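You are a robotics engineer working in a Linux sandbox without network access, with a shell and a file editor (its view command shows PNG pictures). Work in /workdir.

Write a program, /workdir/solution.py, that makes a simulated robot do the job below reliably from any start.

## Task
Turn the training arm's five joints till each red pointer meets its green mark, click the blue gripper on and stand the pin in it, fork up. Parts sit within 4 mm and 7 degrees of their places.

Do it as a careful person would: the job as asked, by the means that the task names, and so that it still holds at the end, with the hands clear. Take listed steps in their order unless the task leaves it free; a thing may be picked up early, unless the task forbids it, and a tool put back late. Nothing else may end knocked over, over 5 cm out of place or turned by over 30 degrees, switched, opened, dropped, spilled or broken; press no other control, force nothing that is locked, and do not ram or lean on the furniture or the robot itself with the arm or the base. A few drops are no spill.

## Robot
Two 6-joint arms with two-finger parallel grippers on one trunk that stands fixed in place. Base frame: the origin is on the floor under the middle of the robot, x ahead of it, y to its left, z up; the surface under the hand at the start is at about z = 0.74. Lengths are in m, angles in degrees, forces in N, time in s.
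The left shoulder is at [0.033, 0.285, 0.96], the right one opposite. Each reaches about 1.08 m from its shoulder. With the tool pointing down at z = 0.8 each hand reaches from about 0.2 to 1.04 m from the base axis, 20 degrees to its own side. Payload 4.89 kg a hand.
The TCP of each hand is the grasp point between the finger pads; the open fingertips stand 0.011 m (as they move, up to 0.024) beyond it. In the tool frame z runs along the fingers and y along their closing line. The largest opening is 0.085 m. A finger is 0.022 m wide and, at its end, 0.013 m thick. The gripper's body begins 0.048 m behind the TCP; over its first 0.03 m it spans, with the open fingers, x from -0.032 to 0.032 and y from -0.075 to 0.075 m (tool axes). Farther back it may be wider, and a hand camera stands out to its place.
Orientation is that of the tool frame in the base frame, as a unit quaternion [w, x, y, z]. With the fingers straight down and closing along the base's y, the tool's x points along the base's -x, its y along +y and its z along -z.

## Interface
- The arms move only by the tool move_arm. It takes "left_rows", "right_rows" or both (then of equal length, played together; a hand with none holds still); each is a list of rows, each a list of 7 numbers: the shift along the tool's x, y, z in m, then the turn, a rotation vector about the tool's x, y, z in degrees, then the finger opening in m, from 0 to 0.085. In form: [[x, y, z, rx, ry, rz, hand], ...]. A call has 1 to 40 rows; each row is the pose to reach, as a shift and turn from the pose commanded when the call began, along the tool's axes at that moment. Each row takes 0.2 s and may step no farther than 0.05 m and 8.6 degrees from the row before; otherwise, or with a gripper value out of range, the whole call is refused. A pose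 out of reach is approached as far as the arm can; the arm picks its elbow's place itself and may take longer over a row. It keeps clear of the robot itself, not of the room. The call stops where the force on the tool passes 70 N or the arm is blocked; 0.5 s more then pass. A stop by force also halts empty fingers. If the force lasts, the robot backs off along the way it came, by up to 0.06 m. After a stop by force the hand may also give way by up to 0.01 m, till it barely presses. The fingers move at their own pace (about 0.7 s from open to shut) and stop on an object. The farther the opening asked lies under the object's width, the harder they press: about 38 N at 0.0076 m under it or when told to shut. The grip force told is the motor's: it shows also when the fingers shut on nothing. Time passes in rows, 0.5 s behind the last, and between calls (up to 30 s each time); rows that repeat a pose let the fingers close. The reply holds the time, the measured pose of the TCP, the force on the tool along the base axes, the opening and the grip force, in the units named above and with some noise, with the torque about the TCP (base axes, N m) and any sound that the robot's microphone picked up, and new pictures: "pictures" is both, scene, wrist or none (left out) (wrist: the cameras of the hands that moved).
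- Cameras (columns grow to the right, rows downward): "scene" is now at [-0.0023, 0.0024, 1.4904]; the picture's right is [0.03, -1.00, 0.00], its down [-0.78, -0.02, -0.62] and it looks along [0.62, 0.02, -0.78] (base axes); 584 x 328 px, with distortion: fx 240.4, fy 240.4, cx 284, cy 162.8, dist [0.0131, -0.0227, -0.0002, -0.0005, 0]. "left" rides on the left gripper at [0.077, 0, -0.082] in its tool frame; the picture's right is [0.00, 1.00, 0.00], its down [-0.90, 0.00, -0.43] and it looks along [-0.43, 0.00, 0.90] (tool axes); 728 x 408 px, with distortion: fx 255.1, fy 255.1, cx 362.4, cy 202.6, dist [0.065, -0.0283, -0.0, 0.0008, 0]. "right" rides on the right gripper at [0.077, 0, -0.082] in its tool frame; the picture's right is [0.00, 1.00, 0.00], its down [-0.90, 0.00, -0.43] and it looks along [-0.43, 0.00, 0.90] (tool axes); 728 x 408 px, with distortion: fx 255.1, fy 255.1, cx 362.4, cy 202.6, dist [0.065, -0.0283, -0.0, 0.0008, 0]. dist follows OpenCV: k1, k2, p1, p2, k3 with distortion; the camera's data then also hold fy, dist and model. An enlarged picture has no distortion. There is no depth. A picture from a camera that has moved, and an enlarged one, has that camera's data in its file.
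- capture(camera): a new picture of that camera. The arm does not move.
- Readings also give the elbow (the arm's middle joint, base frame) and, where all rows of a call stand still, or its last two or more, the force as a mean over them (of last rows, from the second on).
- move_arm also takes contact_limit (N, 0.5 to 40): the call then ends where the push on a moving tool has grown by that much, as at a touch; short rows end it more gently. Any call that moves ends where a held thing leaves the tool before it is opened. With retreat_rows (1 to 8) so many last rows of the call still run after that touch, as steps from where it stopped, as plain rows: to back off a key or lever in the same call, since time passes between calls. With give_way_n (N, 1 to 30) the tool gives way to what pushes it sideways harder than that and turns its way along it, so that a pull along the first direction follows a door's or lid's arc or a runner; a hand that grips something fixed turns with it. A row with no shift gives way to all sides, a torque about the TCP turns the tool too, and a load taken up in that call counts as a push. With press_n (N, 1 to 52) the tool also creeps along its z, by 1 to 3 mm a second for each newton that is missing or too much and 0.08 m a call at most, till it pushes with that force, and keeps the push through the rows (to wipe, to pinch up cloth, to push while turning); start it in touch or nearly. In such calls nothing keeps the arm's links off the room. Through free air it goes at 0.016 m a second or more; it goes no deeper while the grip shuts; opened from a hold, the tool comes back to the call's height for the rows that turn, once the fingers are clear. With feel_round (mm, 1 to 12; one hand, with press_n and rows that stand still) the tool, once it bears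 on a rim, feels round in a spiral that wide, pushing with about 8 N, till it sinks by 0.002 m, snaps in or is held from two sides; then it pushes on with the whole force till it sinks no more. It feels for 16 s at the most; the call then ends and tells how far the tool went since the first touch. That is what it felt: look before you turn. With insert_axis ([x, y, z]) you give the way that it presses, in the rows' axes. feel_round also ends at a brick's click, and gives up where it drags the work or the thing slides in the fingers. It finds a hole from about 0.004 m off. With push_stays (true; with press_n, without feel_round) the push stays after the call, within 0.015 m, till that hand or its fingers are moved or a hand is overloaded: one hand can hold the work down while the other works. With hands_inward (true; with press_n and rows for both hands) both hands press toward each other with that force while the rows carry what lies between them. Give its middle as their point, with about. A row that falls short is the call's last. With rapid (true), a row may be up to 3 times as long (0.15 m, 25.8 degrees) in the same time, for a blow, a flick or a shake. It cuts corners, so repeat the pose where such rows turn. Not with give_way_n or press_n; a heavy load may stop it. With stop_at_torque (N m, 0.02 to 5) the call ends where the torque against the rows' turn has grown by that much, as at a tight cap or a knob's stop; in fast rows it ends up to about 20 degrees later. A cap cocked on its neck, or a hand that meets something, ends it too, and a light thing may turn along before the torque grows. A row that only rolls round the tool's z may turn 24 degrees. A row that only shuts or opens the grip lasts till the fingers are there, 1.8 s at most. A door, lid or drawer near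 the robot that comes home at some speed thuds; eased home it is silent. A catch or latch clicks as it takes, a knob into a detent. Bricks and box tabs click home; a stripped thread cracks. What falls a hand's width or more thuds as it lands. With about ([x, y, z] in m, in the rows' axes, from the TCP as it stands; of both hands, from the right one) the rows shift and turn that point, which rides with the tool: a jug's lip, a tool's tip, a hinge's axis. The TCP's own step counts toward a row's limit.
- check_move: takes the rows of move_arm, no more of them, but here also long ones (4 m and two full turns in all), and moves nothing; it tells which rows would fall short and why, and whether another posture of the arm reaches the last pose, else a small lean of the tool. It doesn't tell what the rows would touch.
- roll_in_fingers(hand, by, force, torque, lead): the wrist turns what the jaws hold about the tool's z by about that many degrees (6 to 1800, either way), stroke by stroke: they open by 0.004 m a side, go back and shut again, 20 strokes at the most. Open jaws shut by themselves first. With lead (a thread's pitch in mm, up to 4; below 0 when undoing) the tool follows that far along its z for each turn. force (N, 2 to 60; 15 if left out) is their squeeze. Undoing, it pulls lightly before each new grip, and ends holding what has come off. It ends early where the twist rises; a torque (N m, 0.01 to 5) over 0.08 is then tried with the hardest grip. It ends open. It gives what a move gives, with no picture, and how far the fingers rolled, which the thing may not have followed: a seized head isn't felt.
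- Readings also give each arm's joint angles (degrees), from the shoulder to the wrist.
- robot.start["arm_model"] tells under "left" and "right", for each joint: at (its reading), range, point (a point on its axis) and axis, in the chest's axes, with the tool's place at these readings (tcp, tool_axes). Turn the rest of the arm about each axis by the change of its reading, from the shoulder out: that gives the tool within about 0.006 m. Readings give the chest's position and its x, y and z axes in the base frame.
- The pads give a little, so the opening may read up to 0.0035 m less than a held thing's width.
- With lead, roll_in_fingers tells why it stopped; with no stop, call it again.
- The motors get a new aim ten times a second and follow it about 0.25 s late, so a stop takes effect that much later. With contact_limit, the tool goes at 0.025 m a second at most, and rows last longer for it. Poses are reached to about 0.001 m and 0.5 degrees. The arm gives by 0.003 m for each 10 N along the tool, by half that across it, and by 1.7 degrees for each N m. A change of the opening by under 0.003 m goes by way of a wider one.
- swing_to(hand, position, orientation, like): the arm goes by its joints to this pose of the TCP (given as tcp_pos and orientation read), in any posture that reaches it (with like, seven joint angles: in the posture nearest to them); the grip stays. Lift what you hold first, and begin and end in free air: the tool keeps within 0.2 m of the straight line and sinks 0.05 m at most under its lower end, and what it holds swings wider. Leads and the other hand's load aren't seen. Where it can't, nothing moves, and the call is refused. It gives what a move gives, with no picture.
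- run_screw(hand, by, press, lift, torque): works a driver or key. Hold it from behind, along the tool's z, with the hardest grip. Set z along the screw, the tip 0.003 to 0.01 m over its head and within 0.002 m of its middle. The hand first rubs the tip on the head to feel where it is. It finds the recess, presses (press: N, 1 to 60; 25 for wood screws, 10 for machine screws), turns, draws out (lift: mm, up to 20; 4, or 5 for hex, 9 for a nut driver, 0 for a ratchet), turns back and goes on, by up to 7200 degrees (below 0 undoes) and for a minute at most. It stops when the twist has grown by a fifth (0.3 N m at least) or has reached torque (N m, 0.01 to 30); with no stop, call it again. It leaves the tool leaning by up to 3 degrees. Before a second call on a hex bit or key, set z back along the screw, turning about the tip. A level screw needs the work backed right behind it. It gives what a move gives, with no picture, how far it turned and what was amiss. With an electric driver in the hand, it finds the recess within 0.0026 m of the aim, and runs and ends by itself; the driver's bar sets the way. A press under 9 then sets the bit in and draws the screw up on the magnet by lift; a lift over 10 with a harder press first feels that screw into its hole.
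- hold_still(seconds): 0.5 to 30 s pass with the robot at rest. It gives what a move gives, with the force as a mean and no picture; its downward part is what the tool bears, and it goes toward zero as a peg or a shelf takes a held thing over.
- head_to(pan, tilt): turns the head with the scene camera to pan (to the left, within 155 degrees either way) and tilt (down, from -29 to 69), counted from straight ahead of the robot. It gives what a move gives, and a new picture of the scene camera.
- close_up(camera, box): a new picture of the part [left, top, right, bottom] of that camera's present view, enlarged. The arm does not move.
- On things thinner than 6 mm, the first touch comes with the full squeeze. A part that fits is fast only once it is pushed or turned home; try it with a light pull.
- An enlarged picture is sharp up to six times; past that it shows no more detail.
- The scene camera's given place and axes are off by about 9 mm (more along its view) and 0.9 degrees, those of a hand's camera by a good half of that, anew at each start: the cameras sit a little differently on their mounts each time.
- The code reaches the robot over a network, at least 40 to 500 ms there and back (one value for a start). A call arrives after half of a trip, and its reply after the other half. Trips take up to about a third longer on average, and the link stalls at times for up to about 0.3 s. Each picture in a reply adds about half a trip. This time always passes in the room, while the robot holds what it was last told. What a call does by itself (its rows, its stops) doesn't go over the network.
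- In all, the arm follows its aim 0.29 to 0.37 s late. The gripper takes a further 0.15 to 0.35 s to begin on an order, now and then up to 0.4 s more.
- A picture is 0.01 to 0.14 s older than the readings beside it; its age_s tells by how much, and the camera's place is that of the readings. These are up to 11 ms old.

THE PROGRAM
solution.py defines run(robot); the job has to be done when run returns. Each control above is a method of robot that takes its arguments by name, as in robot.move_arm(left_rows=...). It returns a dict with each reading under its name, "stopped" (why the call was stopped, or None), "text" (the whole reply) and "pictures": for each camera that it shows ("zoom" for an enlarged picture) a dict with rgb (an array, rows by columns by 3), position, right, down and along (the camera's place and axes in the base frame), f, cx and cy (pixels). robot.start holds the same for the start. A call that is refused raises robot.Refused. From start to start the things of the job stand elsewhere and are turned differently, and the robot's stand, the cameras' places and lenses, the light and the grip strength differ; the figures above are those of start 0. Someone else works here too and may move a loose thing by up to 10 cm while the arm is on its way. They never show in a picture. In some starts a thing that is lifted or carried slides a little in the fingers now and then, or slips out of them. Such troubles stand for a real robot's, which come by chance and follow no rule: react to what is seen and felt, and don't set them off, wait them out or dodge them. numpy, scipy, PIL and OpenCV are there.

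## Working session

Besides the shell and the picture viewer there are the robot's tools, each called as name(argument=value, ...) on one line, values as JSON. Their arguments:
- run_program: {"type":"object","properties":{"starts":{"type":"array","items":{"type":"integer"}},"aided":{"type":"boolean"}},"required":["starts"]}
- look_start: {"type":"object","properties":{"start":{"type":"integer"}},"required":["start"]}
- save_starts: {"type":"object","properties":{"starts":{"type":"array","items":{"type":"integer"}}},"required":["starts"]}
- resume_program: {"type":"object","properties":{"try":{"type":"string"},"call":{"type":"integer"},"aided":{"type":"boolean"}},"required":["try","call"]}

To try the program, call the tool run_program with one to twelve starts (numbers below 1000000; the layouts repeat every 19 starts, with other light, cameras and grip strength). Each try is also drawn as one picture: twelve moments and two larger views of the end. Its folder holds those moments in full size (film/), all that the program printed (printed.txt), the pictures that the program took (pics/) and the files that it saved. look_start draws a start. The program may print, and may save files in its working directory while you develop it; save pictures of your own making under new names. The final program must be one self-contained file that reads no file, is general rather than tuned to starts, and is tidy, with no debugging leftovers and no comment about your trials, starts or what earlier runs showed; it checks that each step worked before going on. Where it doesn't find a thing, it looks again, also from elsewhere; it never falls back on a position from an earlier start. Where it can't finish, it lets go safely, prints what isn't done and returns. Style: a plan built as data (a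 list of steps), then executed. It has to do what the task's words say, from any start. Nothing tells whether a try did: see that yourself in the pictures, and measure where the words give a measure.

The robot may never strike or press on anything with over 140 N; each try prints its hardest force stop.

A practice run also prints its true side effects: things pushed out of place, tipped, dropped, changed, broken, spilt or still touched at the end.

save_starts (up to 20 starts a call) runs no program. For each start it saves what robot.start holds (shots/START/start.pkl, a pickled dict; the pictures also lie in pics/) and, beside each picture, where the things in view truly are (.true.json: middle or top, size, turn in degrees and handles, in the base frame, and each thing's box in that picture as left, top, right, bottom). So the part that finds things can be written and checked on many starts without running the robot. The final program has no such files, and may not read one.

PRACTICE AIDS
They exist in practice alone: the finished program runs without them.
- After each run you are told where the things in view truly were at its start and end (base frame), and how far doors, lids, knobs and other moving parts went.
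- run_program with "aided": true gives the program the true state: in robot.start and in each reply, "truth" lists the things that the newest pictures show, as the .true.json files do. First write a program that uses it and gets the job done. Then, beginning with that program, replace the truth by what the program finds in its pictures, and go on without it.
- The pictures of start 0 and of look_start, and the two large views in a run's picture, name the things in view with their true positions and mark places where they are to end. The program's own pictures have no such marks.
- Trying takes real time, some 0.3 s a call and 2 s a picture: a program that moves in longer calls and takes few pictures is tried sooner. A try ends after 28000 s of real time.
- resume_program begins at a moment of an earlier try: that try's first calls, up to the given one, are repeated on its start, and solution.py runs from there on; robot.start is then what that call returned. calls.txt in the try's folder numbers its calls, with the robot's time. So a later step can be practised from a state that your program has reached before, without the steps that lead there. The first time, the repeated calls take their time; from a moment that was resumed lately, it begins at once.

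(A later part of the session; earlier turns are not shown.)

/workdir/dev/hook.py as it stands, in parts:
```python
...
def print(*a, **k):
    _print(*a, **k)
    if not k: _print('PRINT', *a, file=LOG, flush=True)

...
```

View /workdir/runs/045_start169/film.png

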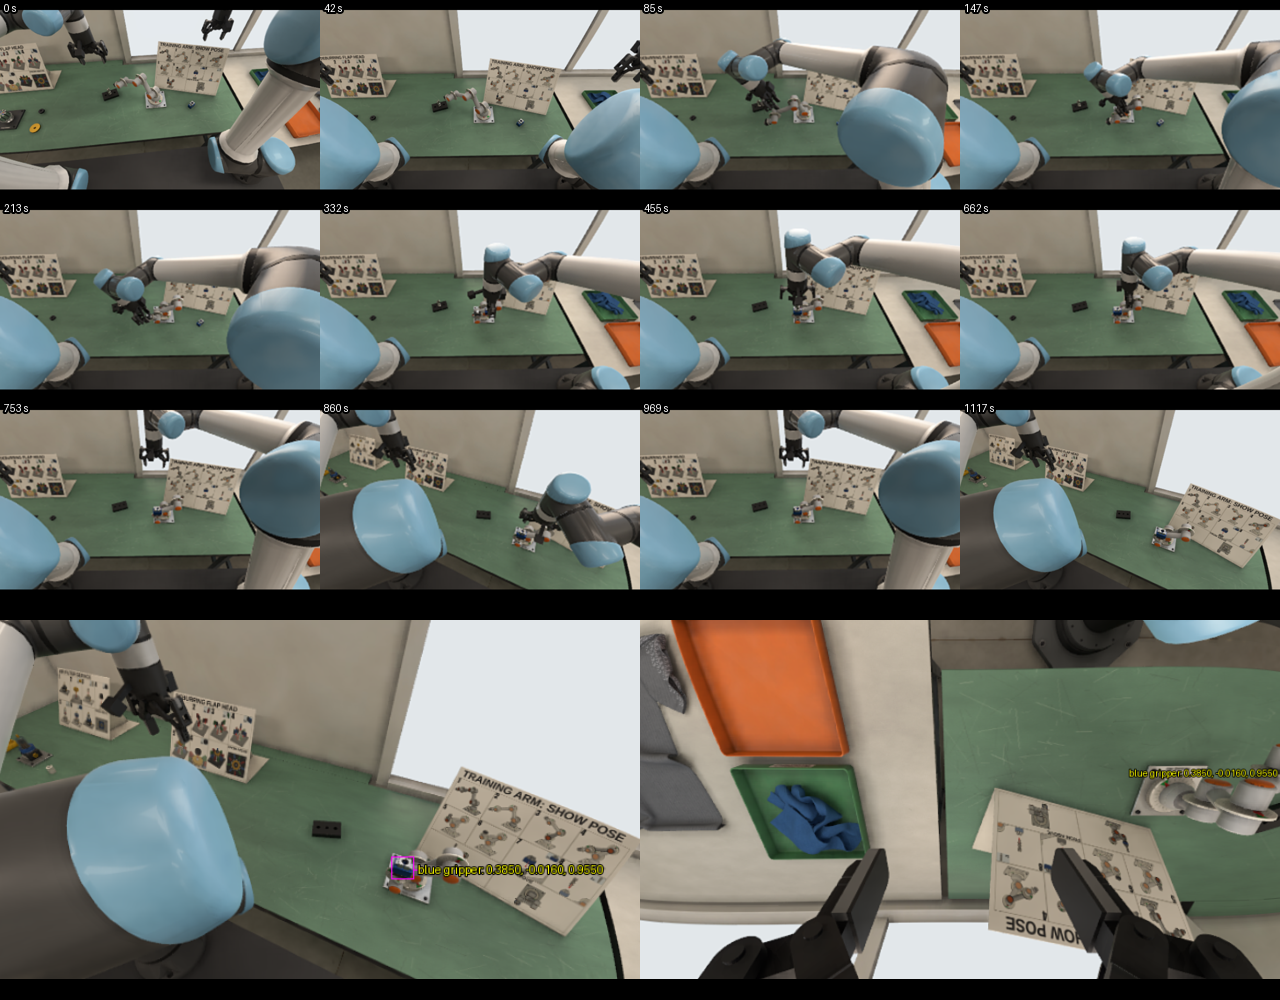

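```bash
cd /workdir && cat src/e_job.py
```

```text
# ---------------------------------------------------------------- the job

def shortest_way(lengths):
    """The hops of the shortest way from stop 0 to stop 1, if there is one; a length of 0 bars a hop."""
    before, hops, stop = dijkstra(lengths, indices=0, return_predecessors=True)[1], [], 1
    while before[stop] >= 0:
        hops.insert(0, (before[stop], stop))
        stop = before[stop]
    return hops


class Job:
    """What is known of the bench, and the steps of the work."""

    TABLE = 0.74
    STAND_OFF = 0.06    # where a straight approach begins
    PLAY = 0.016        # how much wider than a thing the fingers open
    CARRY_STEP = 0.014  # per row; what slips from a slow hand is not thrown
    ON_MARK = 3.0       # degrees
    STAYS = (0.0004, 0.0004, 0.1)   # how well the base plate's place repeats from one view to the next

    def __init__(self, robot):
        self.head = Head(robot)
        self.hands = [Hand(robot, "right"), Hand(robot, "left")]
        self.hand = self.hands[0]
        self.base = None
        self.angles = np.array(LEAFLET_ANGLES)
        self.unread = 0     # how many joints, from the turret on, may have moved since they were read
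        self.views = []     # those of the last reading
        self.mounted = []
        self.loose = {}
        self.rests = []     # the ways to set down the part that was picked up last
        self.around = None
        self.before = None  # a wide view of the bench while the pin stood in its block, and that pin
        self.setbacks = 0   # of the step in hand

    # what stands where

    @property
    def table(self):
        return self.TABLE if self.base is None else self.base[2, 3]

    def flange(self, angles=None):
        return link_poses(self.base, self.angles if angles is None else angles)[5]

    def arm(self, angles=None, base=None, parts=None):
        """The training arm with the parts on it; what is not given is as it stands."""
        base, angles = self.base if base is None else base, self.angles if angles is None else angles
        flange = link_poses(base, angles)[5]
        return arm_solids(base, angles) + [solid for part in (self.mounted if parts is None else parts)
                                           for solid in placed(part.solids, flange @ part.seat)]

    def arm_end(self):
        """The training arm from its wrist on."""
        return self.arm()[len(arm_solids(self.base, self.angles, range(4))):]

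    def things(self, angles=None, without=None):
        return self.arm(angles) + [
            solid for name, solids in self.loose.items() if name != without for solid in solids]

    def obstacles(self, angles=None, without=None):
        return np.vstack([surface(self.things(angles, without)), surface(TRUNK, 0.06),
                          self.around.walls, self.around.keep_off])

    # getting about

    def headroom(self):
        """Points that keep the load so high over the arm's end that it may slide; none if it is down there."""
        hand = self.hand
        points = surface(self.arm_end()) + hand.load[0].slack * Z
        return points if hand.room(hand.joints, hand.outline(), points, 0) > 0.003 else points[:0]

    def carry_stops(self, goal):
        """Tool poses by which to take the load in from the bench's edge, and up to the goal from any side."""
        hand = self.hand
        target = hand.load_at(goal)
        yield from (shift(inward * X) @ hand.aim for inward in (0.12, 0.18))
        for bearing, (radius, drop) in product(range(0, 360, 45), (
                (0.05, -0.005), (0.08, 0.04), (0.085, 1), (0.12, 0.1), (0.12, 1), (0.17, 1))):
            place = np.maximum(target + moved(turn(Z, bearing), (radius, 0, -drop)),
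                               (self.around.near + 0.055, -1, self.table + 0.045 + hand.load[0].slack))
            for tool in (goal, hand.aim) if drop == 1 and apart(goal, hand.aim)[1] > 20 else (goal,):
                yield shift(place - hand.load_at(tool)) @ tool

    def hazards(self, tools):
        """For the straight way between any two tool poses, its length times the harm of dropping the load there.

        That grows with the height, over the training arm and most of all near the bench's edge.
        """
        places = np.array([self.hand.load_at(tool) for tool in tools])
        ways = np.linspace(places[:, None], places, 11)
        height, inside = ways[..., 2] - self.table, np.maximum(ways[..., 0] - self.around.near, 0)
        over_arm = KDTree(surface(self.arm())[:, :2]).query(ways[..., :2], distance_upper_bound=0.035)[0] < 1
        scatter = self.hand.load[0].strays + 0.22 * np.abs(height)
        harm = 0.004 + 2.5 * height ** 2 + 0.5 * height * over_arm + 0.45 * np.exp(-inside / scatter)
        turns = np.arccos(np.clip((np.einsum("aij,bij->ab", tools[:, :3, :3], tools[:, :3, :3]) - 1) / 2, -1, 1))
        return harm.mean(0) * np.hypot(norm(ways[-1] - ways[0], axis=2), 0.1 * turns)

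    def route(self, goal):
        """Poses along a free way for the working hand to the goal, or None."""
        hand = self.hand
        cloud = np.vstack([self.obstacles(), self.headroom()]) if hand.load else self.obstacles()
        among = hand.outline(), cloud, self.table
        start, end = hand.solve(hand.aim, hand.joints), hand.solve(goal)
        start = hand.joints if start is None else start
        if not hand.has_room(end, 0, *among):
            return None
        ends = [(hand.aim, hand.room(start, *among)), (goal, hand.room(end, *among))]
        vias = hand.detours(hand.aim, start) + hand.detours(goal, end)
        vias += [hand.solve(tool, end) for tool in self.carry_stops(goal)] if hand.load else []
        stops = np.array([start, end] + [via for via in vias if hand.has_room(via, 0, *among)])
        tolls = 5 + (10000 * self.hazards(np.array([hand.forward(stop)[0] for stop in stops])) if hand.load else 0)

        def leg(a, b, wanted):
            """The even way between two stops, slower where it is narrow; None if it is too narrow."""
            length, share, way = hand.span(a, b), 0.0, []
            while share < 1:
                joints = a + (b - a) * share
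                way.append(hand.forward(joints)[0])
                gap = hand.room(joints, *among)
                if gap < min(wanted, *(least - 0.002 + apart(way[-1], pose)[0] / 8 for pose, least in ends)):
                    return None
                share += np.clip(gap, 0.006, 0.035) / length
            return way + [hand.forward(b)[0]]

        for wanted in (0.015, 0.008, 0.003) if hand.load else (0.025, 0.01, 0.003):
            lengths, legs, refusals = norm(stops[:, None] - stops, axis=2) + tolls, {}, 0
            while refusals < 8 and (hops := shortest_way(lengths)):
                for hop in sorted(set(hops) - set(legs), key=min):
                    legs[hop] = leg(stops[hop[0]], stops[hop[1]], wanted)
                    if not legs[hop]:
                        lengths[hop] = 0
                        break
                else:
                    missed = hand.first_missed([stops[b] for _, b in hops])
                    if missed is None:
                        return [pose for hop in hops for pose in legs[hop]][1:-1] + [goal]
                    a, b = hops[missed]
                    lengths[a if b == 1 else slice(None), b] = 0
                    refusals += 1
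        return None

    def travel(self, goal):
        """Go to the goal; False, with nothing moved, if there is no free way."""
        way = self.route(goal)
        if way and self.hand.load:
            way = [pose for a, b in zip([self.hand.aim, *way], way) for pose in line(a, b, self.CARRY_STEP, 8)]
        if way and not self.hand.follow(way):
            self.hand.pause()
            self.check_load()
            raise Stuck(f"the {self.hand.name} hand was stopped on its way")
        return bool(way)

    def go(self, goal):
        if not self.travel(goal):
            raise Stuck(f"the {self.hand.name} hand has no free way")

    def stand_before(self, target, distance, bearing, slant):
        """Bring the hand's camera as near to that viewpoint as it can get, and open an empty hand wide."""
        hand = self.hand
        among = hand.outline() + finger_solids(Hand.WIDE), self.obstacles(), self.table
        for share, other, more in product((1, 0.7, 0.4), (0, -12, 12, -25), (0, 0.04, 0.09)):
            goal = hand.viewpoint(target, distance + more, bearing * share, slant + other)
            joints = hand.solve(goal)
            if hand.has_room(joints, 0.025, *among) and hand.may_reach([joints]) and self.travel(goal):
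                if not hand.load:
                    hand.set_fingers(Hand.WIDE)
                return True
        return False

    def use(self, hand):
        """Make this the working hand."""
        if hand is not self.hand:
            self.park()
            self.hand = hand
        if hand.base is None:
            self.calibrate()
        self.base = hand.base

    def is_parked(self):
        return apart(self.hand.pose, self.hand.home)[0] < 0.02

    def park(self):
        if not self.is_parked():
            self.go(self.hand.home)

    def clear_view(self):
        """Take both hands up and to the sides."""
        for hand in self.hands:
            raised = shift(max(0.0, self.TABLE + 0.38 - hand.aim[2, 3]) * Z) @ hand.aim
            if not hand.follow(line(hand.aim, raised, 0.035) + line(raised, hand.home, 0.035)):
                raise Stuck(f"the {hand.name} hand did not get to its side")

    # measuring the training arm

    def fit_arm(self, camera, views, place=(0, 0, 0), angle=0, mount=(0, 0), **options):
        """Fit the arm to a camera's views; return its base, its angles and the camera's mount.

        The spreads are: place as (metres across, metres up, degrees), angle in degrees, mount as (metres, degrees).
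        """
        def model(changes):
            for view in views:
                view.pose = view.given @ pose_of(camera.mount + changes[11:])
            return self.arm(self.angles + changes[6:11], self.base @ pose_of(changes[:6]))

        spread = np.r_[place[0], place[0], place[1], 0, 0, place[2], np.ones(5) * angle, np.repeat(mount, 3)]
        changes = fit(model, spread, views, **options)
        return self.base @ pose_of(changes[:6]), self.angles + changes[6:11], camera.mount + changes[11:]

    def link_support(self, views, link, angles):
        others = self.arm(angles)[len(arm_solids(self.base, angles)):]
        others += arm_solids(self.base, angles, [k for k in range(6) if k != link])
        return support(arm_solids(self.base, angles, [link]), views, others)

    def tip(self):
        poses = link_poses(self.base, self.angles)
        return [poses[4][:3, 3], moved(poses[5], (0, 0, 0.07 + 0.04 * len(self.mounted)))]

    def middle(self):
        return np.mean([pose[:3, 3] for pose in link_poses(self.base, self.angles)], axis=0)

    def arm_view(self, camera):
        return camera.view([pose[:3, 3] for pose in link_poses(self.base, self.angles)] + self.tip(), 0.05)

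    def close_views(self):
        """The whole arm and its tip, as the working hand sees them."""
        return [self.arm_view(self.hand), self.hand.view(self.tip(), 0.03)]

    def note_surroundings(self):
        self.around = surroundings(self.head.view(BENCH, 0), self.base, self.arm())

    def find_arm(self):
        head = self.head
        head.face(*[(0, 50), (20, 42), (-20, 42), (0, 62)][self.setbacks % 4])
        wide = head.view(BENCH, 0)
        for guess in likeliest(wide, arm_solids(np.eye(4), self.angles), arm_guesses(wide, self.TABLE), 0.025)[:4]:
            self.base = guess
            view = self.arm_view(head)
            self.base, _, mount = self.fit_arm(head, [view], (0.03, 0, 6), mount=(0.007, 0.7),
                                               spans=(0.015,), reaches=WIDEST)
            if support(self.arm(), [view]) > 0.4:
                head.mount = mount
                self.note_surroundings()
                return
        raise Stuck("the training arm is not to be seen")

    def calibrate(self):
        """Find the working hand's camera mount, and the arm, from views all round."""
        hand, views = self.hand, []
        for bearing, slant in ((0, 40), (55, 45), (20, 8), (-55, 45)):
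            if self.stand_before(self.middle(), 0.27, bearing, slant):
                views += self.close_views()
                if len(views) == 2:
                    self.base = self.fit_arm(hand, views[:1], (0.015, 0.015, 2), spans=(0.04, 0.012))[0]
        if len(views) < 6:
            raise Stuck(f"the {hand.name} hand cannot get round the training arm")
        self.base, _, hand.mount = self.fit_arm(hand, views[::2], (0.01, 0.01, 2), 0, (0.005, 0.5), spans=(0.02, 0.008))
        self.base, self.angles, hand.mount = self.fit_arm(hand, views, (0.005, 0.005, 1), 2, (0.003, 0.5))
        if not self.confirm_angles(views, 5):
            raise Stuck("the joints do not show clearly")
        hand.base = self.base

    def measure_arm(self):
        """Calibrate the first hand on the arm, and the head on what that hand found."""
        head = self.head
        self.use(self.hands[0])
        self.park()
        view = self.arm_view(head)
        head.mount = self.fit_arm(head, [view], mount=(0.006, 0.6), spans=(0.04, 0.012), reaches=WIDEST)[2]
        self.note_surroundings()

    def shows(self, joint, views):
        """Whether the views bear out the joint's angle, by some link that it carries."""
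        return any(self.link_support(views, link, self.angles) > 0.5 for link in range(joint + 1, 6))

    def confirm_angles(self, views, count):
        """Whether the views bear out the first so many joints; one that is not as thought is tried all round."""
        for joint in range(count):
            if not self.shows(joint, views):
                tries = [self.angles + change * np.eye(5)[joint] for change in sorted(range(-180, 180, 2), key=abs)]
                best = max(tries, key=lambda angles: self.link_support(views, joint + 1, angles))
                if self.link_support(views, joint + 1, best) < SURE:
                    return False
                self.angles = best
                self.angles = self.fit_arm(self.hand, views, self.STAYS, 2)[1]
        return True

    def near_seat(self, part, views, heights=(0,)):
        """Where the views show the part in or on its seat, or None."""
        below = self.mounted[:self.mounted.index(part)] if part in self.mounted else self.mounted
        others = self.arm(parts=below)
        seat = self.flange() @ part.seat
        poses = [fitted(part.solids, seat @ shift(height * Z), views, (0.001, 0.001, 0.003, 2, 2, 4), others, seat)
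                 for height in heights]
        pose, share = best_of(part.solids, poses, views, others)
        if share < SURE:
            return None
        return rolled(pose, views, others, 10, 10) if part is PIN else pose
< truncated lines 299-570 >
...t.solids, pose)), 0.012)
        around = turned_about(pose[:3, 3], shift(-pose[:3, 3]) @ pose)
        matches = [best_match(view, part.solids, [pose], 0.003, others),
                   best_match(view, part.solids, around[-7:] + around[:8], 0.01, others)]
        pose, share = max(matches, key=lambda match: match[1])
        views = side_views + [view]
        if side_views and share > FAINT:
            level = fitted(part.solids, pose, views, ON_LEVEL, others, reaches=WIDER)
            pose = level if is_upright(level) else propped(part, level, views, others)
            share = max(share, *(support(placed(part.solids, pose), some, others) for some in ([view], views)))
        if share < SURE:
            raise Stuck(f"the {part.name} is no longer where it was")
        return pose

    # carrying a part

    def seats(self, part, angles=None):
        """The part's seat, both ways round."""
        return [self.flange(angles) @ part.seat @ turn(Z, yaw) for yaw in (0, 180)]

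    def free_places(self, part, rests):
        """Poses for the part on bare bench, well away from everything, and handy for its seat."""
        cloud = np.vstack([self.obstacles(without=part.name), surface(self.arm(MARKS))])[:, :2]
        around = [moved(self.base, (x, y, 0)) for x in (-0.1, -0.03, 0.04) for y in (-0.24, -0.2, 0.2, 0.27)]
        around.sort(key=lambda spot: -min(0.13, norm(cloud - spot[:2], axis=1).min()))
        return [shift(spot) @ turn(Z, yaw) @ rest
                for rest in rests for spot in around[:3] for yaw in (90, 0, 180, 270)]

    def ways_to_carry(self, part, pose, targets, hands, angles=None):
        """Hands and grasps with room both at the part and at one of the targets, the handiest first."""
        others = self.obstacles(angles, without=part.name)
        cloud = np.vstack([others, surface(placed(part.solids, pose))])
        options = [grasp for grasp in part_grasps(part, pose) if tilt_of(pose @ grasp.tool) < 80]
        rated = [(doubt + 1.5 * self.hand.blindness(tool) + awkwardness([pose @ tool, target @ tool]), g, t)
                 for g, (tool, _, doubt) in enumerate(options) for t, target in enumerate(targets)
                 if tilt_of(target @ tool) < 95]
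        rated = sorted((cost + 25 * (hand.base is None), h, g, t)
                       for h, hand in enumerate(hands) for cost, g, t in rated)

        @cache
        def way(h, g, t, spare):
            """The way in to the target t, or with t None to the part."""
            if spare and not way(h, g, t, 0):
                return None
            place, points = (pose, cloud) if t is None else (targets[t], others)
            return self.way_in(hands[h], place @ options[g].tool, options[g].width, points, spare)

        given = set()
        for spare, (_, h, g, t) in product((0.012, 0.006, 0), rated):
            if (h, g) not in given and way(h, g, None, spare) and way(h, g, t, spare):
                if all(hands[h].may_reach(way(h, g, end, spare)) for end in (None, t)):
                    given.add((h, g))
                    yield hands[h], options[g].tool, options[g].width

    def fetch(self, part, pose, targets):
        """Pick the part up so that it can be brought to one of the targets."""
        side_views, choice = [], None
        self.loose[part.name] = placed(part.solids, pose)
        for _ in range(6):
            choice = (choice and self.pick_one(self.ways_to_carry(part, pose, targets, [self.hand]))
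                      or self.pick_one(self.ways_to_carry(part, pose, targets, self.hands)))
            if not choice:
                raise Stuck(f"there is no room to grip the {part.name}")
            hand, hold, width = choice
            side_views = side_views if hand is self.hand else []
            self.use(hand)
            if not side_views and (tilt_of(pose @ hold) > 20 or not is_upright(pose)):
                side_views = self.side_views(part, pose)
            if not self.approach(pose @ hold, width):
                continue
            planned, pose = pose, self.look_again(part, pose, side_views)
            self.loose[part.name] = placed(part.solids, pose)
            hold = min((grasp.tool for grasp in part_grasps(part, pose)),
                       key=lambda tool: np.dot(apart(hold, tool), (2000, 1)))
            near = np.less(apart(planned, pose), (0.004, 8)).all()
            clouds = self.obstacles(without=part.name), self.obstacles()
            if near and any(self.fits([target @ hold, pose @ hold], width, clouds) for target in targets):
                break
        else:
            raise Stuck(f"the fingers do not get to the {part.name}")
        hand.follow(line(hand.aim, backed(pose @ hold, self.STAND_OFF)))
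        self.close_in(pose @ hold, width)
        hand.load, self.rests, self.views = (part, inv(hold)), ways_to_rest(part, pose), []
        del self.loose[part.name]
        hand.follow(line(hand.aim, shift(0.03 * Z) @ hand.aim, 0.003))
        self.check_load()

    def check_load(self):
        if self.hand.load and self.hand.width < Hand.EMPTY:
            raise Stuck(f"the {self.hand.load[0].name} slipped out of the fingers")

    def bring(self, targets, depth=0.0):
        """Carry the load well over the nearest handy target at which the hand has room; return that one."""
        hand, part, cloud = self.hand, self.hand.load[0], self.obstacles()

        def effort(target):
            return awkwardness([hand.carrying(target)]) + 200 * norm(part.middle(target) - hand.load_at(hand.aim))

        for target in sorted(targets, key=effort):
            tool = hand.carrying(target)
            if self.fits([tool], hand.width, [cloud]) and self.travel(shift((depth + part.slack + 0.01) * Z) @ tool):
                return target
        raise Stuck(f"there is no room to bring the {part.name} where it should go")

    def put_down(self, places):
        hand, part = self.hand, self.hand.load[0]
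        place = self.bring(places)
        self.look_at_load()
        hand.settle(shift((part.slack + 0.005) * Z) @ hand.carrying(place))
        if hand.glide(shift(0.003 * Z) @ hand.carrying(place), 0.001, contact_limit=4):
            hand.glide(shift(-0.002 * Z) @ hand.carrying(place), 0.0004, contact_limit=2)
        self.loose[part.name] = placed(part.solids, place)
        self.let_go()

    def empty_hand(self):
        if self.hand.load:
            self.put_down(self.free_places(self.hand.load[0], self.rests))

    def within_reach(self, part, pose):
        """Whether the part can be taken from there to its seat once the joints are on their marks."""
        return any(self.ways_to_carry(part, pose, self.seats(part, MARKS), self.hands, MARKS))

    def set_aside(self, part, pose):
        """Move the part to a free place within reach of its seat; if the arm hangs over it, swing that away first."""
        rests = ways_to_rest(part, pose)

        @cache
        def good_places(rest):
            return [place for place in self.free_places(part, [rests[rest]]) if self.within_reach(part, place)]

        for swing, rest in product((0, -50, 50), range(3)):
            places, angles = good_places(rest), self.angles + swing * np.eye(5)[0]
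            if any(self.ways_to_carry(part, pose, places, self.hands, angles)):
                if swing:
                    self.turn_joint(0, angles[0])
                    self.read_arm()
                    self.park()
                self.fetch(part, pose, places)
                self.put_down(places)
                return
        raise Stuck(f"there is no room to grip the {part.name}")

    def make_room(self):
        """If the turned arm would hang over the blue gripper, set that aside first."""
        self.empty_hand()
        pose = self.find(GRIPPER)
        if not self.within_reach(GRIPPER, pose):
            self.set_aside(GRIPPER, pose)

    # mounting a part

    def look_at_load(self, *points):
        """Measure how the part lies in the fingers, in a view that also shows the points.

        Returns the view, or None if the part does not show clearly in it.
        """
        hand = self.hand
        part, held = hand.load
        view = hand.view(np.vstack([surface(placed(part.solids, hand.pose @ held)), *points]), 0.012)
        self.check_load()
        pose, share = in_fingers(part, hand.pose, held, view, self.things())
        if share < FAIR:
            return None
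        hand.load = part, inv(hand.pose) @ pose
        return view

    def sight(self, seat):
        """Measure, in one picture, the held part and its seat; return where the seat really is."""
        hand = self.hand
        part, held = hand.load
        view = self.look_at_load(moved(seat, (0, 0, -0.02)))
        if view is None:
            raise Stuck(f"the {part.name} does not show clearly in the fingers")
        if (np.abs(vector_of(inv(held) @ hand.load[1])) > (0.004, 0.004, 0.004, 6, 6, 18)).any():
            raise Stuck(f"the {part.name} slid in the fingers")
        cover = placed(part.solids, hand.pose @ hand.load[1])
        return fitted(placed(self.arm_end(), inv(seat)), seat, [view], (0.001, 0.001, 0.0002, 0, 0, 0), cover)

    def feel_home(self, seat):
        """Lower the held part in small steps, yielding where the seat's rim pushes it; whether it went home."""
        hand, part, bumps, aside = self.hand, self.hand.load[0], 0, np.zeros(2)
        hand.pause(1.5)
        free_force = hand.force
        for _ in range(70):
            height = (inv(seat) @ hand.pose @ hand.load[1])[2, 3]
            push = (hand.force - free_force) @ seat[:3, :3]
            last_bit = height < 0.002
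            bumped = push[2] > (5.5 if last_bit and part.clicks else 2.8)
            if "snap" in hand.sounds if part.clicks else height < 0.0003 or bumped and last_bit:
                return True
            bumps += bumped
            if bumps > 5 or height < -0.003:
                break
            if norm(push[:2]) > (0.8 if bumped else 1.7):
                aside += np.clip(0.00025 * push[:2], -0.0007, 0.0007)
            elif not bumped:
                aside *= 0.8
            step = 0.0008 if bumped else -0.0005 if last_bit else -0.001
            hand.nudge(hand.carrying(seat @ shift((*aside, height))), shift(step * seat[:3, 2]))
            self.check_load()
        hand.follow(line(hand.aim, shift((part.depth + 0.01 - height) * seat[:3, 2]) @ hand.aim, 0.002))
        return False

    def insert(self):
        """Bring the held part over its seat, aim it by sight, lower it home and let go."""
        hand, part = self.hand, self.hand.load[0]
        expected = self.bring(self.seats(part), part.depth)
        for gap in (0.007, 0.003):
            tool = hand.carrying(self.sight(expected) @ shift((part.depth + gap) * Z))
            if not hand.glide(tool, 0.002, contact_limit=4):
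                self.unread = 5
                raise Stuck(f"the {part.name} did not get down to its seat")
            hand.settle(tool)
        self.unread = 5
        if not self.feel_home(self.sight(expected)):
            raise Stuck(f"the {part.name} did not go home")
        self.let_go()
        self.mounted.append(part)

    def is_mounted(self, part):
        return part in self.mounted

    def mount(self, part):
        if self.setbacks % 4 == 3 or self.hand.load and self.hand.load[0] is not part:
            self.empty_hand()
        if not self.hand.load:
            pose = self.find(part)
            if not self.within_reach(part, pose):
                self.set_aside(part, pose)
                return
            self.fetch(part, pose, self.seats(part))
        self.insert()

    # setbacks

    def recover(self):
        """Let go of whatever is gripped but not carried; with the hand empty, have the joints read anew."""
        hand = self.hand
        hand.pause(1.5)
        if hand.load and hand.width < Hand.EMPTY:
            hand.load = None
            hand.set_fingers(self.PLAY)
        if not hand.load and not hand.opening:
            self.let_go()
        if hand.base is not None and not hand.load:
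            self.unread = 5

    def leave_safely(self):
        for action in (self.empty_hand, self.park) if self.base is not None else ():
            try:
                action()
            except (Stuck, self.hand.robot.Refused) as reason:
                print(f"While clearing the hands: {reason}.")


# ---------------------------------------------------------------- the plan

# check tells whether the step holds; one without is done once its action has gone through.
# A step is carried out up to `runs` times; the work goes on without one that is not `needed`.
Step = namedtuple("Step", "words action check details runs needed", defaults=(None, (), 10, True))

PLAN = [
    Step("take the hands out of view", Job.clear_view),
    Step("find the training arm", Job.find_arm),
    Step("measure the training arm", Job.measure_arm),
    Step("read the joints", Job.read_arm, Job.is_read, runs=100),
    Step("get the blue gripper out of the arm's way", Job.make_room, runs=4, needed=False),
    *(Step(f"turn the {name} to its mark", Job.turn_joint, Job.is_on_mark, (joint,))
      for joint, name in enumerate(JOINTS)),
    Step("true the joints up", Job.true_up, Job.is_true, runs=3, needed=False),
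    Step("bring back joints that gave way", Job.bring_back, Job.has_kept, runs=5, needed=False),
    Step("click the blue gripper on", Job.mount, Job.is_mounted, (GRIPPER,), runs=12),
    Step("stand the pin in the gripper", Job.mount, Job.is_mounted, (PIN,), runs=12),
    Step("take the hands clear", Job.park, Job.is_parked),
]
MOST_SETBACKS = 10


def execute(plan, job):
    """Always carry out the first step that does not hold; return the steps that are left undone."""
    runs, setbacks = Counter(), Counter()

    def holds(step):
        return step.check(job, *step.details) if step.check else runs[step.words] > setbacks[step.words]

    def spent(step):
        return runs[step.words] >= step.runs or setbacks[step.words] >= MOST_SETBACKS

    def next_step():
        return next((step for step in plan if not holds(step) and (step.needed or not spent(step))), None)

    while (step := next_step()) and not spent(step):
        runs[step.words] += 1
        job.setbacks = setbacks[step.words]
        try:
            step.action(job, *step.details)
        except (Stuck, job.hand.robot.Refused) as reason:
            print(f"While trying to {step.words}: {reason}.")
            setbacks[step.words] += 4 if isinstance(reason, Lost) else 1
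            job.recover()
    if step:
        job.leave_safely()
    return [step for step in plan if step.needed and not holds(step)]


def run(robot):
    undone = execute(PLAN, Job(robot))
    if undone:
        print("Not done: " + "; ".join(step.words for step in undone) + ".")
    else:
        print("Done: the pointers are on their marks, the gripper is on and the pin stands in it.")
```

```bash
cd /workdir && sed -n 296,572p src/e_job.py
```

```text
        if share < SURE:
            return None
        return rolled(pose, views, others, 10, 10) if part is PIN else pose

    def sits(self, part, views):
        """Whether the views show the part home in its seat."""
        pose = self.near_seat(part, views)
        return pose is not None and np.less(apart(self.flange() @ part.seat, pose), (0.0025, 6)).all()

    def is_read(self):
        return not self.unread

    def read_arm(self):
        """Measure the joint angles and see that the mounted parts sit; in doubt, from more sides."""
        views, spread = [], np.where(np.arange(5) < self.unread, 3, 0.1)
        for bearing in (0, 40, -40):
            if self.stand_before(self.middle(), 0.24 + 0.02 * self.setbacks, bearing, 45):
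                views += self.close_views()
                self.angles = self.fit_arm(self.hand, views, self.STAYS, spread, reaches=WIDER)[1]
                if self.sits(self.mounted[-1], views) if self.mounted else self.shows(self.unread - 1, views):
                    break
        if not views:
            raise Stuck("there is no free place to look at the training arm from")
        while self.mounted and not self.sits(self.mounted[-1], views):
            print(f"The {self.mounted.pop().name} does not sit in its place.")
        if not self.mounted and not self.confirm_angles(views, self.unread):
            print("The joints do not show clearly; going by what the hand felt.")
        self.unread, self.views = 0, views

    # gripping

    def way_in(self, hand, tool, width, cloud, spare=0.0):
        """The joint angles at the stand-off and at the tool's pose, if the open hand has room all the way in."""
        if any(np.less(apart(tool, dead_end), (0.015, 10)).all() for dead_end in hand.dead_ends):
            return None
        fingers, stops = finger_solids(width + self.PLAY), []
        for back in np.linspace(0, self.STAND_OFF + spare, 4):
            stops.append(hand.solve(backed(tool, back), stops[-1] if stops else None))
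            if not hand.has_room(stops[-1], 0.0025, fingers, cloud, self.table, spare):
                return None
        return [stops[-1], stops[0]]

    def fits(self, tools, width, clouds):
        """Whether the working hand can get in to each pose, among that pose's obstacles."""
        ways = list(takewhile(bool, (self.way_in(self.hand, tool, width, cloud) for tool, cloud in zip(tools, clouds))))
        return len(ways) == len(tools) and all(map(self.hand.may_reach, ways))

    def approach(self, tool, width):
        """Open the fingers and go to the stand-off; False if there is no free way."""
        self.hand.set_fingers(width + self.PLAY)
        went = self.travel(backed(tool, self.STAND_OFF))
        if not went:
            self.hand.dead_ends.append(tool)
        return went

    def pick_one(self, options):
        """The first of the options; after setbacks, a later one."""
        some = list(islice(options, 1 + self.setbacks // 2))
        return some[-1] if some else None

    def close_in(self, tool, width):
        """From the stand-off, go in and grip; return the force on the hand as it was in free air."""
        hand = self.hand
        hand.pause()
        free_force, stand_off = hand.force, hand.aim
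        if not hand.glide(tool, 0.004, contact_limit=6):
            hand.follow(line(hand.aim, stand_off, 0.008))
            raise Stuck("the fingers touched something on their way in")
        hand.settle(tool)
        hand.set_fingers(0)
        hand.dead_ends.clear()
        if abs(hand.width - width + 0.001) > 0.004:
            raise Stuck("the fingers did not close on what they should")
        return free_force

    def let_go(self):
        hand = self.hand
        hand.load = None
        hand.set_fingers(hand.width + self.PLAY)
        hand.follow(line(hand.aim, backed(hand.aim, self.STAND_OFF), 0.008))

    # turning the joints

    def felt_angles(self, link, hold, guess):
        """The joint angles that the pose of the gripping hand implies."""
        def miss(angles):
            off = vector_of(inv(link_poses(self.base, angles)[link] @ hold) @ self.hand.pose)
            return np.r_[off[:3] / MM, off[3:], (angles - guess) / 20]

        return least_squares(miss, guess).x

    def ways_to_turn(self, joint, aim):
        """Links to hold, with the hold, its width and the angles that one stroke then gets to.

        Long strokes and handy holds come first. The joints before this one are led onto their
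        marks too, except by the mounted gripper, which that would pull off.
        """
        rest = aim - self.angles[joint]
        counts = sorted({int(abs(rest) / STROKES[joint] * finer) + 1 for finer in (1, 2, 4)})
        handles = FOREARM if joint < 3 else CAPPED_FLANGE if self.mounted else FLANGE
        for strokes, handle in product(counts, handles):
            goal = self.angles.copy()
            goal[joint] += rest / strokes
            if handles is not CAPPED_FLANGE:
                goal[:joint] = MARKS[:joint]
            stages = np.linspace(self.angles, goal, 4)
            frames = np.array([link_poses(self.base, angles)[handle.link] @ handle.frame for angles in stages])
            clouds = [self.obstacles(angles) for angles in stages]
            for grasp in sorted(grasps(handle.grip), key=lambda grasp: grasp.doubt + awkwardness(frames @ grasp.tool)):
                if self.fits(frames @ grasp.tool, grasp.width, clouds):
                    yield handle.link, handle.frame @ grasp.tool, grasp.width, goal

    def is_on_mark(self, joint):
        return abs(self.angles[joint] - MARKS[joint]) < self.ON_MARK

    def turn_joint(self, joint, aim=0.0):
        """Grip the arm and lead the joint one stroke towards the aim, which is its mark unless given."""
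        self.empty_hand()
        self.use(self.hands[self.setbacks // 3 % 2])
        hand, choice = self.hand, self.pick_one(self.ways_to_turn(joint, aim))
        if not choice:
            raise Stuck(f"there is no room to turn the {JOINTS[joint]}")
        link, hold, width, goal = choice
        start = link_poses(self.base, self.angles)[link]
        if not self.approach(start @ hold, width):
            raise Stuck(f"the {hand.name} hand has no free way")
        free_force = self.close_in(start @ hold, width)

        self.unread, lead, asked = link, inv(start) @ hand.aim, goal
        way = np.linspace(self.angles, goal, 2 + int(np.abs(goal - self.angles).max() / 2.5))[1:]
        for _ in range(4):
            poses = [link_poses(self.base, angles)[link] @ lead for angles in way]
            went = hand.follow(poses + poses[-1:] * 2, contact_limit=30)
            self.angles = self.felt_angles(link, hold, goal)
            if not went:
                raise Stuck(f"the {JOINTS[joint]} resisted")
            if (np.abs(goal - self.angles) < (0.4, 0.4, 0.4, 0.7, 0.7)).all() or abs(goal[joint]) > self.ON_MARK:
                break
            asked = asked + np.clip(0.7 * (goal - self.angles), -1.5, 1.5)
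            way = [asked]
        hand.relax(free_force)
        self.let_go()

    def offset(self, angles):
        """How far the pin's place is from where it is with every pointer on its mark."""
        ends = [moved(self.flange(some) @ PIN.seat, [0 * Z, 0.035 * Z]) for some in (angles, MARKS)]
        return norm(ends[0] - ends[1], axis=1).max()

    def is_true(self):
        too_late = bool(self.mounted or self.hand.load)
        return too_late or self.offset(self.angles) < 0.0012 and np.abs(self.angles - MARKS).max() < 1

    def true_up(self):
        """Take out what the joints are still off by, all at once, with the flange in the fingers."""
        self.turn_joint(4)

    def has_kept(self):
        return self.offset(self.angles) < (0.003 if PIN in self.mounted else 0.0025)

    def bring_back(self):
        """Lead the first three joints back by the forearm; turn the wrist only if that would not do."""
        self.turn_joint(2 if self.offset(self.angles * (0, 0, 0, 1, 1)) < 0.002 else 3)

    # finding the loose things

    def head_lookout(self, pan, tilt, aside=0.0):
        self.park()
        self.head.face(pan, tilt)
        return self.head, self.head.view(BENCH + aside * Y, 0)

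    def lookouts(self):
        """Cameras with a wide view of the bench, from one place after another."""
        yield self.head_lookout(0, 50)
        for x, y in ((0, -0.2), (0, 0.2), (-0.15, 0), (0.12, 0.05)):
            spot = moved(self.base, (x, y, 0))
            if self.stand_before(spot, 0.38, -200 * y, 15):
                yield self.hand, self.hand.view(spot, 0.2)
        yield self.head_lookout(10, 60)
        yield self.head_lookout(25, 45, 0.45)

    def on_bench(self, places):
        """Those of the places that are on the bench near the training arm and not behind a leaflet, set down on it."""
        (x, y, z), (walls, _, near, right) = self.base[:3, 3], self.around

        def is_screened(place):
            sight_line = np.linspace((0, 0), place[:2], 80)
            return (norm(walls[walls[:, 2] < z + 0.01, None, :2] - sight_line, axis=2) < 0.02).any()

        return [np.r_[place[:2], z] for place in places
                if near - 0.015 < place[0] < x + 0.45 and right - 0.015 < place[1] < y + 0.7 and not is_screened(place)]

    def patches(self, view, colour, least, most):
        """Places under patches of that colour and size, the nearest to the arm first."""
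        found = self.on_bench(spots(view, colour, self.table + 0.012, least, most))
        return sorted(found, key=lambda place: norm(place - self.base[:3, 3]))[:4]

    def find_block(self, camera, wide):
        for spot in self.patches(wide, "black", 0.04, 0.12):
            view = camera.view(spot + 0.02 * Z, 0.06)
            pose, share = best_match(view, BLOCK, turned_about(spot, whole=180), 0.024, self.arm())
            if share > SURE:
                self.loose["block"] = placed(BLOCK, pose)
                return pose
        return None

    def standing_at(self, part, camera, spot):
        view = camera.view(spot + 0.025 * Z, 0.04)
        pose, share = best_match(view, part.solids, turned_about(spot, whole=180), 0.012, self.things())
        return pose if share > FAIR else None

    def lying_at(self, part, camera, spot, span):
        view, others = camera.view(spot + 0.02 * Z, 0.04 + span), self.things()
        pose, share = fallen(part, view, spot, span, others)
        if camera is self.hand and FAINT < share < SURE:
            return best_of(part.solids, [propped(part, pose, [view], others)], [view], others, IN_SIGHT)
        return pose, share

    def pin_suspects(self, camera, wide):
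        """Places where the bench has changed, then those where something like the pin shows."""
        if self.before and apart(self.before[0].pose, wide.pose)[1] < 2:
            yield from self.on_bench(changes_since(self.before[0], wide, self.table + 0.009, self.before[1]))[:2]
        places = self.on_bench(specks(wide, self.table + 0.009, self.things()))[:8]
        matches = sorted((self.lying_at(PIN, camera, spot, 0.026) for spot in places), key=lambda match: -match[1])
        yield from self.on_bench(PIN.middle(pose) for pose, share in matches[:3] if share > FAINT)

    def look_closely(self, part, spot):
        """The part's pose near the spot, or None, from two of the places round it that a hand can get to."""
        self.use(self.hands[int(spot[1] > 0.2)])
        side = np.sign(self.base[1, 3] - spot[1])
        places = (0.2, 0, 25), (0.2, 60, 25), (0.2, 70, 50), (0.2, -50, 25), (0.33, 40, 20)
        looks = (self.lying_at(part, self.hand, spot, 0.02) for distance, bearing, slant in places
                 if self.stand_before(spot, distance, side * bearing, slant))
        return next((pose for pose, share in islice(looks, 2) if share > SURE), None)

    def sightings(self, part):
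        """The part's pose, or None, from one look after another: on its seat, standing as usual, fallen over."""
        yield self.near_seat(part, self.views, np.linspace(0, part.depth, 4))
        for camera, wide in self.lookouts():
            block = self.find_block(camera, wide)
            if part is GRIPPER:
                if block is not None:
                    self.loose[PIN.name] = placed(PIN.solids, block)
                suspects = self.patches(wide, "blue", 0.005, 0.05)
                if self.setbacks % 3 < 2:
                    yield from (self.standing_at(part, camera, spot) for spot in suspects)
                for spot in suspects if camera is self.hand else ():
                    pose, share = self.lying_at(part, camera, spot, 0.02)
                    yield pose if share > SURE else None
            else:
                for x in HOLES if block is not None else ():
                    pose = self.standing_at(part, camera, moved(block, (x * MM, 0, HOLE_FLOOR)))
                    if pose is not None and not self.before:
                        self.before = wide, placed(part.solids, pose)
                    yield pose
                suspects = self.pin_suspects(camera, wide)
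            yield from (self.look_closely(part, spot) for spot in suspects)

    def find(self, part):
        """The part's pose as it is now, with both hands at the sides."""
        self.loose.pop(part.name, None)
        pose = next((pose for pose in self.sightings(part) if pose is not None), None)
        if pose is None:
            raise Lost(f"the {part.name} is not to be seen")
        self.loose[part.name] = placed(part.solids, pose)
        self.park()
        return pose

    def side_views(self, part, pose):
        return [self.hand.view(surface(placed(part.solids, pose)), 0.012) for bearing in (-50, 50)
                if self.stand_before(part.middle(pose), 0.19, bearing, 30)]

    def look_again(self, part, pose, side_views):
        """From the stand-off, the part's exact pose."""
        others = self.things(without=part.name)
        view = self.hand.view(surface(placed(part.solids, pose)), 0.012)
        around = turned_about(pose[:3, 3], shift(-pose[:3, 3]) @ pose)
        matches = [best_match(view, part.solids, [pose], 0.003, others),
```

```bash
cd /workdir && cat dev/mont.py; awk '$2>395 && $2<720' runs/045_start169/calls.txt | awk '{printf "%s:%s:%s ", $1,$2,substr($4,1,5)}' | fold -w 220; echo; ls runs/045_start169/pics | grep png | tr '\n' ' ' | fold -w 220
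```

```text
import sys,cv2,numpy as np
def mont(out,files,cols,rot=False,scale=1.0):
    ims=[cv2.imread(f) for f in files]
    if rot: ims=[cv2.rotate(i,cv2.ROTATE_180) for i in ims]
    H=max(i.shape[0] for i in ims);W=max(i.shape[1] for i in ims)
    ims=[cv2.copyMakeBorder(i,0,H-i.shape[0],0,W-i.shape[1],cv2.BORDER_CONSTANT) for i in ims]
    for i,f in zip(ims,files): cv2.putText(i,'/'.join(f.split('/')[-3::2])[:-4],(3,14),0,0.5,(0,255,255),1)
    while len(ims)%cols: ims.append(np.zeros_like(ims[0]))
    m=np.vstack([np.hstack(ims[i:i+cols]) for i in range(0,len(ims),cols)])
    if scale!=1: m=cv2.resize(m,None,fx=scale,fy=scale,interpolation=cv2.INTER_AREA if scale<1 else cv2.INTER_CUBIC)
    cv2.imwrite(out,m)
if __name__=='__main__':
    a=sys.argv[1:]; rot='-r' in a; a=[x for x in a if x!='-r']
    sc=[float(x[2:]) for x in a if x.startswith('-s')]; a=[x for x in a if not x.startswith('-s')]
    mont(a[0],a[2:],int(a[1]),rot,sc[0] if sc else 1)
270:396.7:move_ 271:398.3:move_ 272:399.5:hold_ 273:399.6:close 274:400.2:check 275:400.3:check 276:401.2:move_ 277:402.4:hold_ 278:406.1:move_ 279:407.6:move_ 280:409.1:move_ 281:412.1:move_ 282:412.2:check 283:413.5:ch
eck 284:422.2:move_ 285:424.6:move_ 286:425.7:hold_ 287:425.8:close 288:430.7:move_ 289:432.4:move_ 290:433.5:hold_ 291:433.6:close 292:435.1:move_ 293:436.2:hold_ 294:436.3:close 295:439.4:hold_ 296:440.9:move_ 297:442.
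5:move_ 298:444.0:move_ 299:445.6:move_ 300:447.1:move_ 301:448.6:move_ 302:450.2:move_ 303:451.7:move_ 304:453.4:move_ 305:455.0:move_ 306:456.5:move_ 307:458.1:move_ 308:459.6:move_ 309:461.1:move_ 310:462.7:move_ 311:
464.2:move_ 312:465.7:move_ 313:467.3:move_ 314:468.8:move_ 315:470.4:move_ 316:471.9:move_ 317:473.3:move_ 318:475.6:move_ 319:475.8:check 320:476.0:check 321:477.9:move_ 322:479.5:move_ 323:480.7:hold_ 324:480.8:close 
325:480.9:close 326:481.7:check 327:482.0:check 328:485.1:move_ 329:486.2:hold_ 330:486.3:close 331:486.5:close 332:487.8:check 333:488.4:check 334:493.4:move_ 335:494.5:hold_ 336:494.6:close 337:494.8:close 338:498.8:ch
eck 339:504.3:move_ 340:504.6:check 341:504.7:check 342:504.9:check 343:505.0:check 344:507.0:move_ 345:507.3:check 346:512.4:move_ 347:513.5:hold_ 348:513.6:close 349:514.3:check 350:514.4:check 351:515.3:move_ 352:516.
4:hold_ 353:520.4:move_ 354:521.9:move_ 355:523.5:move_ 356:525.0:move_ 357:527.9:move_ 358:528.0:check 359:528.5:check 360:530.1:move_ 361:531.2:hold_ 362:531.3:close 363:535.6:hold_ 364:535.7:check 365:536.5:check 366:
540.4:move_ 367:541.5:hold_ 368:541.7:close 369:547.0:move_ 370:548.1:hold_ 371:548.3:close 372:551.2:hold_ 373:551.3:check 374:552.0:check 375:554.1:move_ 376:555.2:hold_ 377:555.3:close 378:560.8:move_ 379:562.3:move_ 
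380:563.8:move_ 381:565.4:move_ 382:566.9:move_ 383:568.0:hold_ 384:568.1:close 385:570.3:move_ 386:571.4:hold_ 387:571.5:close 388:574.5:hold_ 389:576.0:move_ 390:577.6:move_ 391:579.1:move_ 392:580.7:move_ 393:582.2:mo
ve_ 394:583.8:move_ 395:585.3:move_ 396:586.8:move_ 397:588.3:move_ 398:590.0:move_ 399:591.5:move_ 400:593.1:move_ 401:594.7:move_ 402:596.2:move_ 403:597.7:move_ 404:599.2:move_ 405:600.8:move_ 406:602.3:move_ 407:603.
9:move_ 408:605.4:move_ 409:606.7:move_ 410:609.0:move_ 411:609.2:check 412:609.5:check 413:612.8:move_ 414:614.6:move_ 415:615.7:hold_ 416:615.9:close 417:616.0:close 418:616.7:check 419:617.1:check 420:620.0:move_ 421:
621.1:hold_ 422:621.2:close 423:621.4:close 424:622.5:check 425:623.1:check 426:628.1:move_ 427:629.2:hold_ 428:629.3:close 429:629.5:close 430:631.6:check 431:631.7:check 432:631.9:check 433:632.0:check 434:633.7:move_ 
435:634.4:check 436:640.3:move_ 437:641.4:hold_ 438:645.5:move_ 439:647.0:move_ 440:648.6:move_ 441:649.9:move_ 442:651.3:move_ 443:652.6:move_ 444:654.0:move_ 445:655.5:move_ 446:657.1:move_ 447:658.7:move_ 448:660.0:mo
ve_ 449:662.4:move_ 450:662.7:check 451:663.0:check 452:668.0:move_ 453:669.7:move_ 454:670.8:hold_ 455:670.9:close 456:671.1:close 457:672.2:check 458:676.7:move_ 459:677.8:head_ 460:678.0:close 461:678.2:close 462:678.
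5:close 463:679.0:close 464:679.5:close 465:680.3:close 466:683.7:close 467:686.1:close 468:688.2:close 469:691.7:close 470:695.3:close 471:697.6:close 472:699.6:close 473:701.6:check 474:701.9:check 475:704.8:move_ 476:
705.9:hold_ 477:706.0:close 478:706.5:close 479:708.2:close 480:710.7:check 481:711.0:check 482:714.9:move_ 483:716.0:hold_ 484:716.1:close 485:716.3:close 486:716.7:close 487:717.1:close 488:717.4:close 489:717.7:close 
490:718.1:close 491:718.6:close 492:719.4:close 
000_left.png 000_right.png 000_scene.png 004_scene.png 005_zoom.png 006_zoom.png 007_zoom.png 013_zoom.png 014_zoom.png 020_zoom.png 021_zoom.png 026_zoom.png 027_zoom.png 033_zoom.png 034_zoom.png 039_zoom.png 040_zoom.
png 041_scene.png 042_zoom.png 043_zoom.png 044_zoom.png 071_zoom.png 072_zoom.png 104_zoom.png 105_zoom.png 139_zoom.png 140_zoom.png 164_zoom.png 165_zoom.png 196_zoom.png 197_zoom.png 224_zoom.png 225_zoom.png 229_sce
ne.png 230_zoom.png 231_zoom.png 232_zoom.png 241_zoom.png 260_zoom.png 264_zoom.png 267_zoom.png 291_zoom.png 292_zoom.png 295_scene.png 296_zoom.png 297_zoom.png 298_zoom.png 308_zoom.png 323_zoom.png 328_zoom.png 331_
zoom.png 363_zoom.png 364_zoom.png 369_zoom.png 370_zoom.png 375_zoom.png 376_zoom.png 388_zoom.png 402_zoom.png 409_zoom.png 412_zoom.png 418_zoom.png 426_zoom.png 429_zoom.png 459_zoom.png 460_zoom.png 465_zoom.png 466
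_zoom.png 472_zoom.png 473_zoom.png 500_zoom.png 501_zoom.png 504_scene.png 505_zoom.png 506_zoom.png 507_zoom.png 508_zoom.png 509_zoom.png 510_zoom.png 511_zoom.png 512_zoom.png 513_zoom.png 514_zoom.png 515_zoom.png 5
16_zoom.png 517_zoom.png 522_zoom.png 523_zoom.png 524_zoom.png 530_zoom.png 531_zoom.png 532_zoom.png 533_zoom.png 534_zoom.png 535_zoom.png 536_zoom.png 537_zoom.png 538_zoom.png 543_zoom.png 544_zoom.png 545_zoom.png 
546_zoom.png 547_zoom.png 548_zoom.png 549_zoom.png 550_zoom.png 555_zoom.png 560_zoom.png 565_zoom.png 566_zoom.png 567_zoom.png 568_zoom.png 569_zoom.png 570_zoom.png 574_scene.png 575_zoom.png 576_zoom.png 577_zoom.pn
g 578_zoom.png 579_zoom.png 580_zoom.png 581_zoom.png 582_zoom.png 583_zoom.png 584_zoom.png 585_zoom.png 586_zoom.png 587_zoom.png 592_zoom.png 597_zoom.png 602_zoom.png 608_zoom.png 611_scene.png 612_zoom.png 613_zoom.
png 614_zoom.png 615_zoom.png 616_zoom.png 617_zoom.png 618_zoom.png 619_zoom.png 620_zoom.png 621_zoom.png 622_zoom.png 627_zoom.png 632_zoom.png 639_zoom.png 640_zoom.png 643_scene.png 644_zoom.png 645_zoom.png 646_zoo
m.png 647_zoom.png 648_zoom.png 649_zoom.png 650_zoom.png 651_zoom.png 652_zoom.png 653_zoom.png 654_zoom.png 655_zoom.png 656_zoom.png 661_zoom.png 666_zoom.png 672_zoom.png 673_zoom.png 678_zoom.png 679_zoom.png 680_zo
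om.png 681_zoom.png 682_zoom.png 683_zoom.png 684_zoom.png 685_zoom.png 690_zoom.png 691_zoom.png 692_zoom.png 693_zoom.png 694_zoom.png 695_zoom.png 696_zoom.png 697_zoom.png 698_zoom.png 703_zoom.png 708_zoom.png 713_z
oom.png 714_zoom.png 715_zoom.png 716_zoom.png 717_zoom.png 718_zoom.png 722_scene.png 723_zoom.png 724_zoom.png 725_zoom.png 726_zoom.png 727_zoom.png 728_zoom.png 729_zoom.png 730_zoom.png 731_zoom.png 732_zoom.png 733
_zoom.png 734_zoom.png 735_zoom.png 740_zoom.png 745_zoom.png 751_zoom.png 758_zoom.png 759_zoom.png 764_zoom.png 765_zoom.png 770_zoom.png 771_zoom.png 776_zoom.png 777_zoom.png 782_zoom.png 787_zoom.png 790_scene.png 7
91_zoom.png 792_zoom.png 793_zoom.png 794_zoom.png 795_zoom.png 796_zoom.png 797_zoom.png 798_zoom.png 799_zoom.png 800_zoom.png 801_zoom.png 807_zoom.png 808_zoom.png 
```

```bash
cd /workdir && P=runs/045_start169/pics; python dev/mont.py dev/m169a.png 4 -s0.55 $P/308_zoom.png $P/323_zoom.png $P/328_zoom.png $P/331_zoom.png $P/364_zoom.png $P/370_zoom.png $P/376_zoom.png $P/388_zoom.png $P/402_zoom.png $P/409_zoom.png $P/412_zoom.png $P/418_zoom.png $P/426_zoom.png $P/429_zoom.png $P/460_zoom.png $P/466_zoom.png $P/473_zoom.png $P/500_zoom.png $P/501_zoom.png; python -c "
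import cv2;print(cv2.imread('dev/m169a.png').shape)"
```

```text
(1125, 1602, 3)
```

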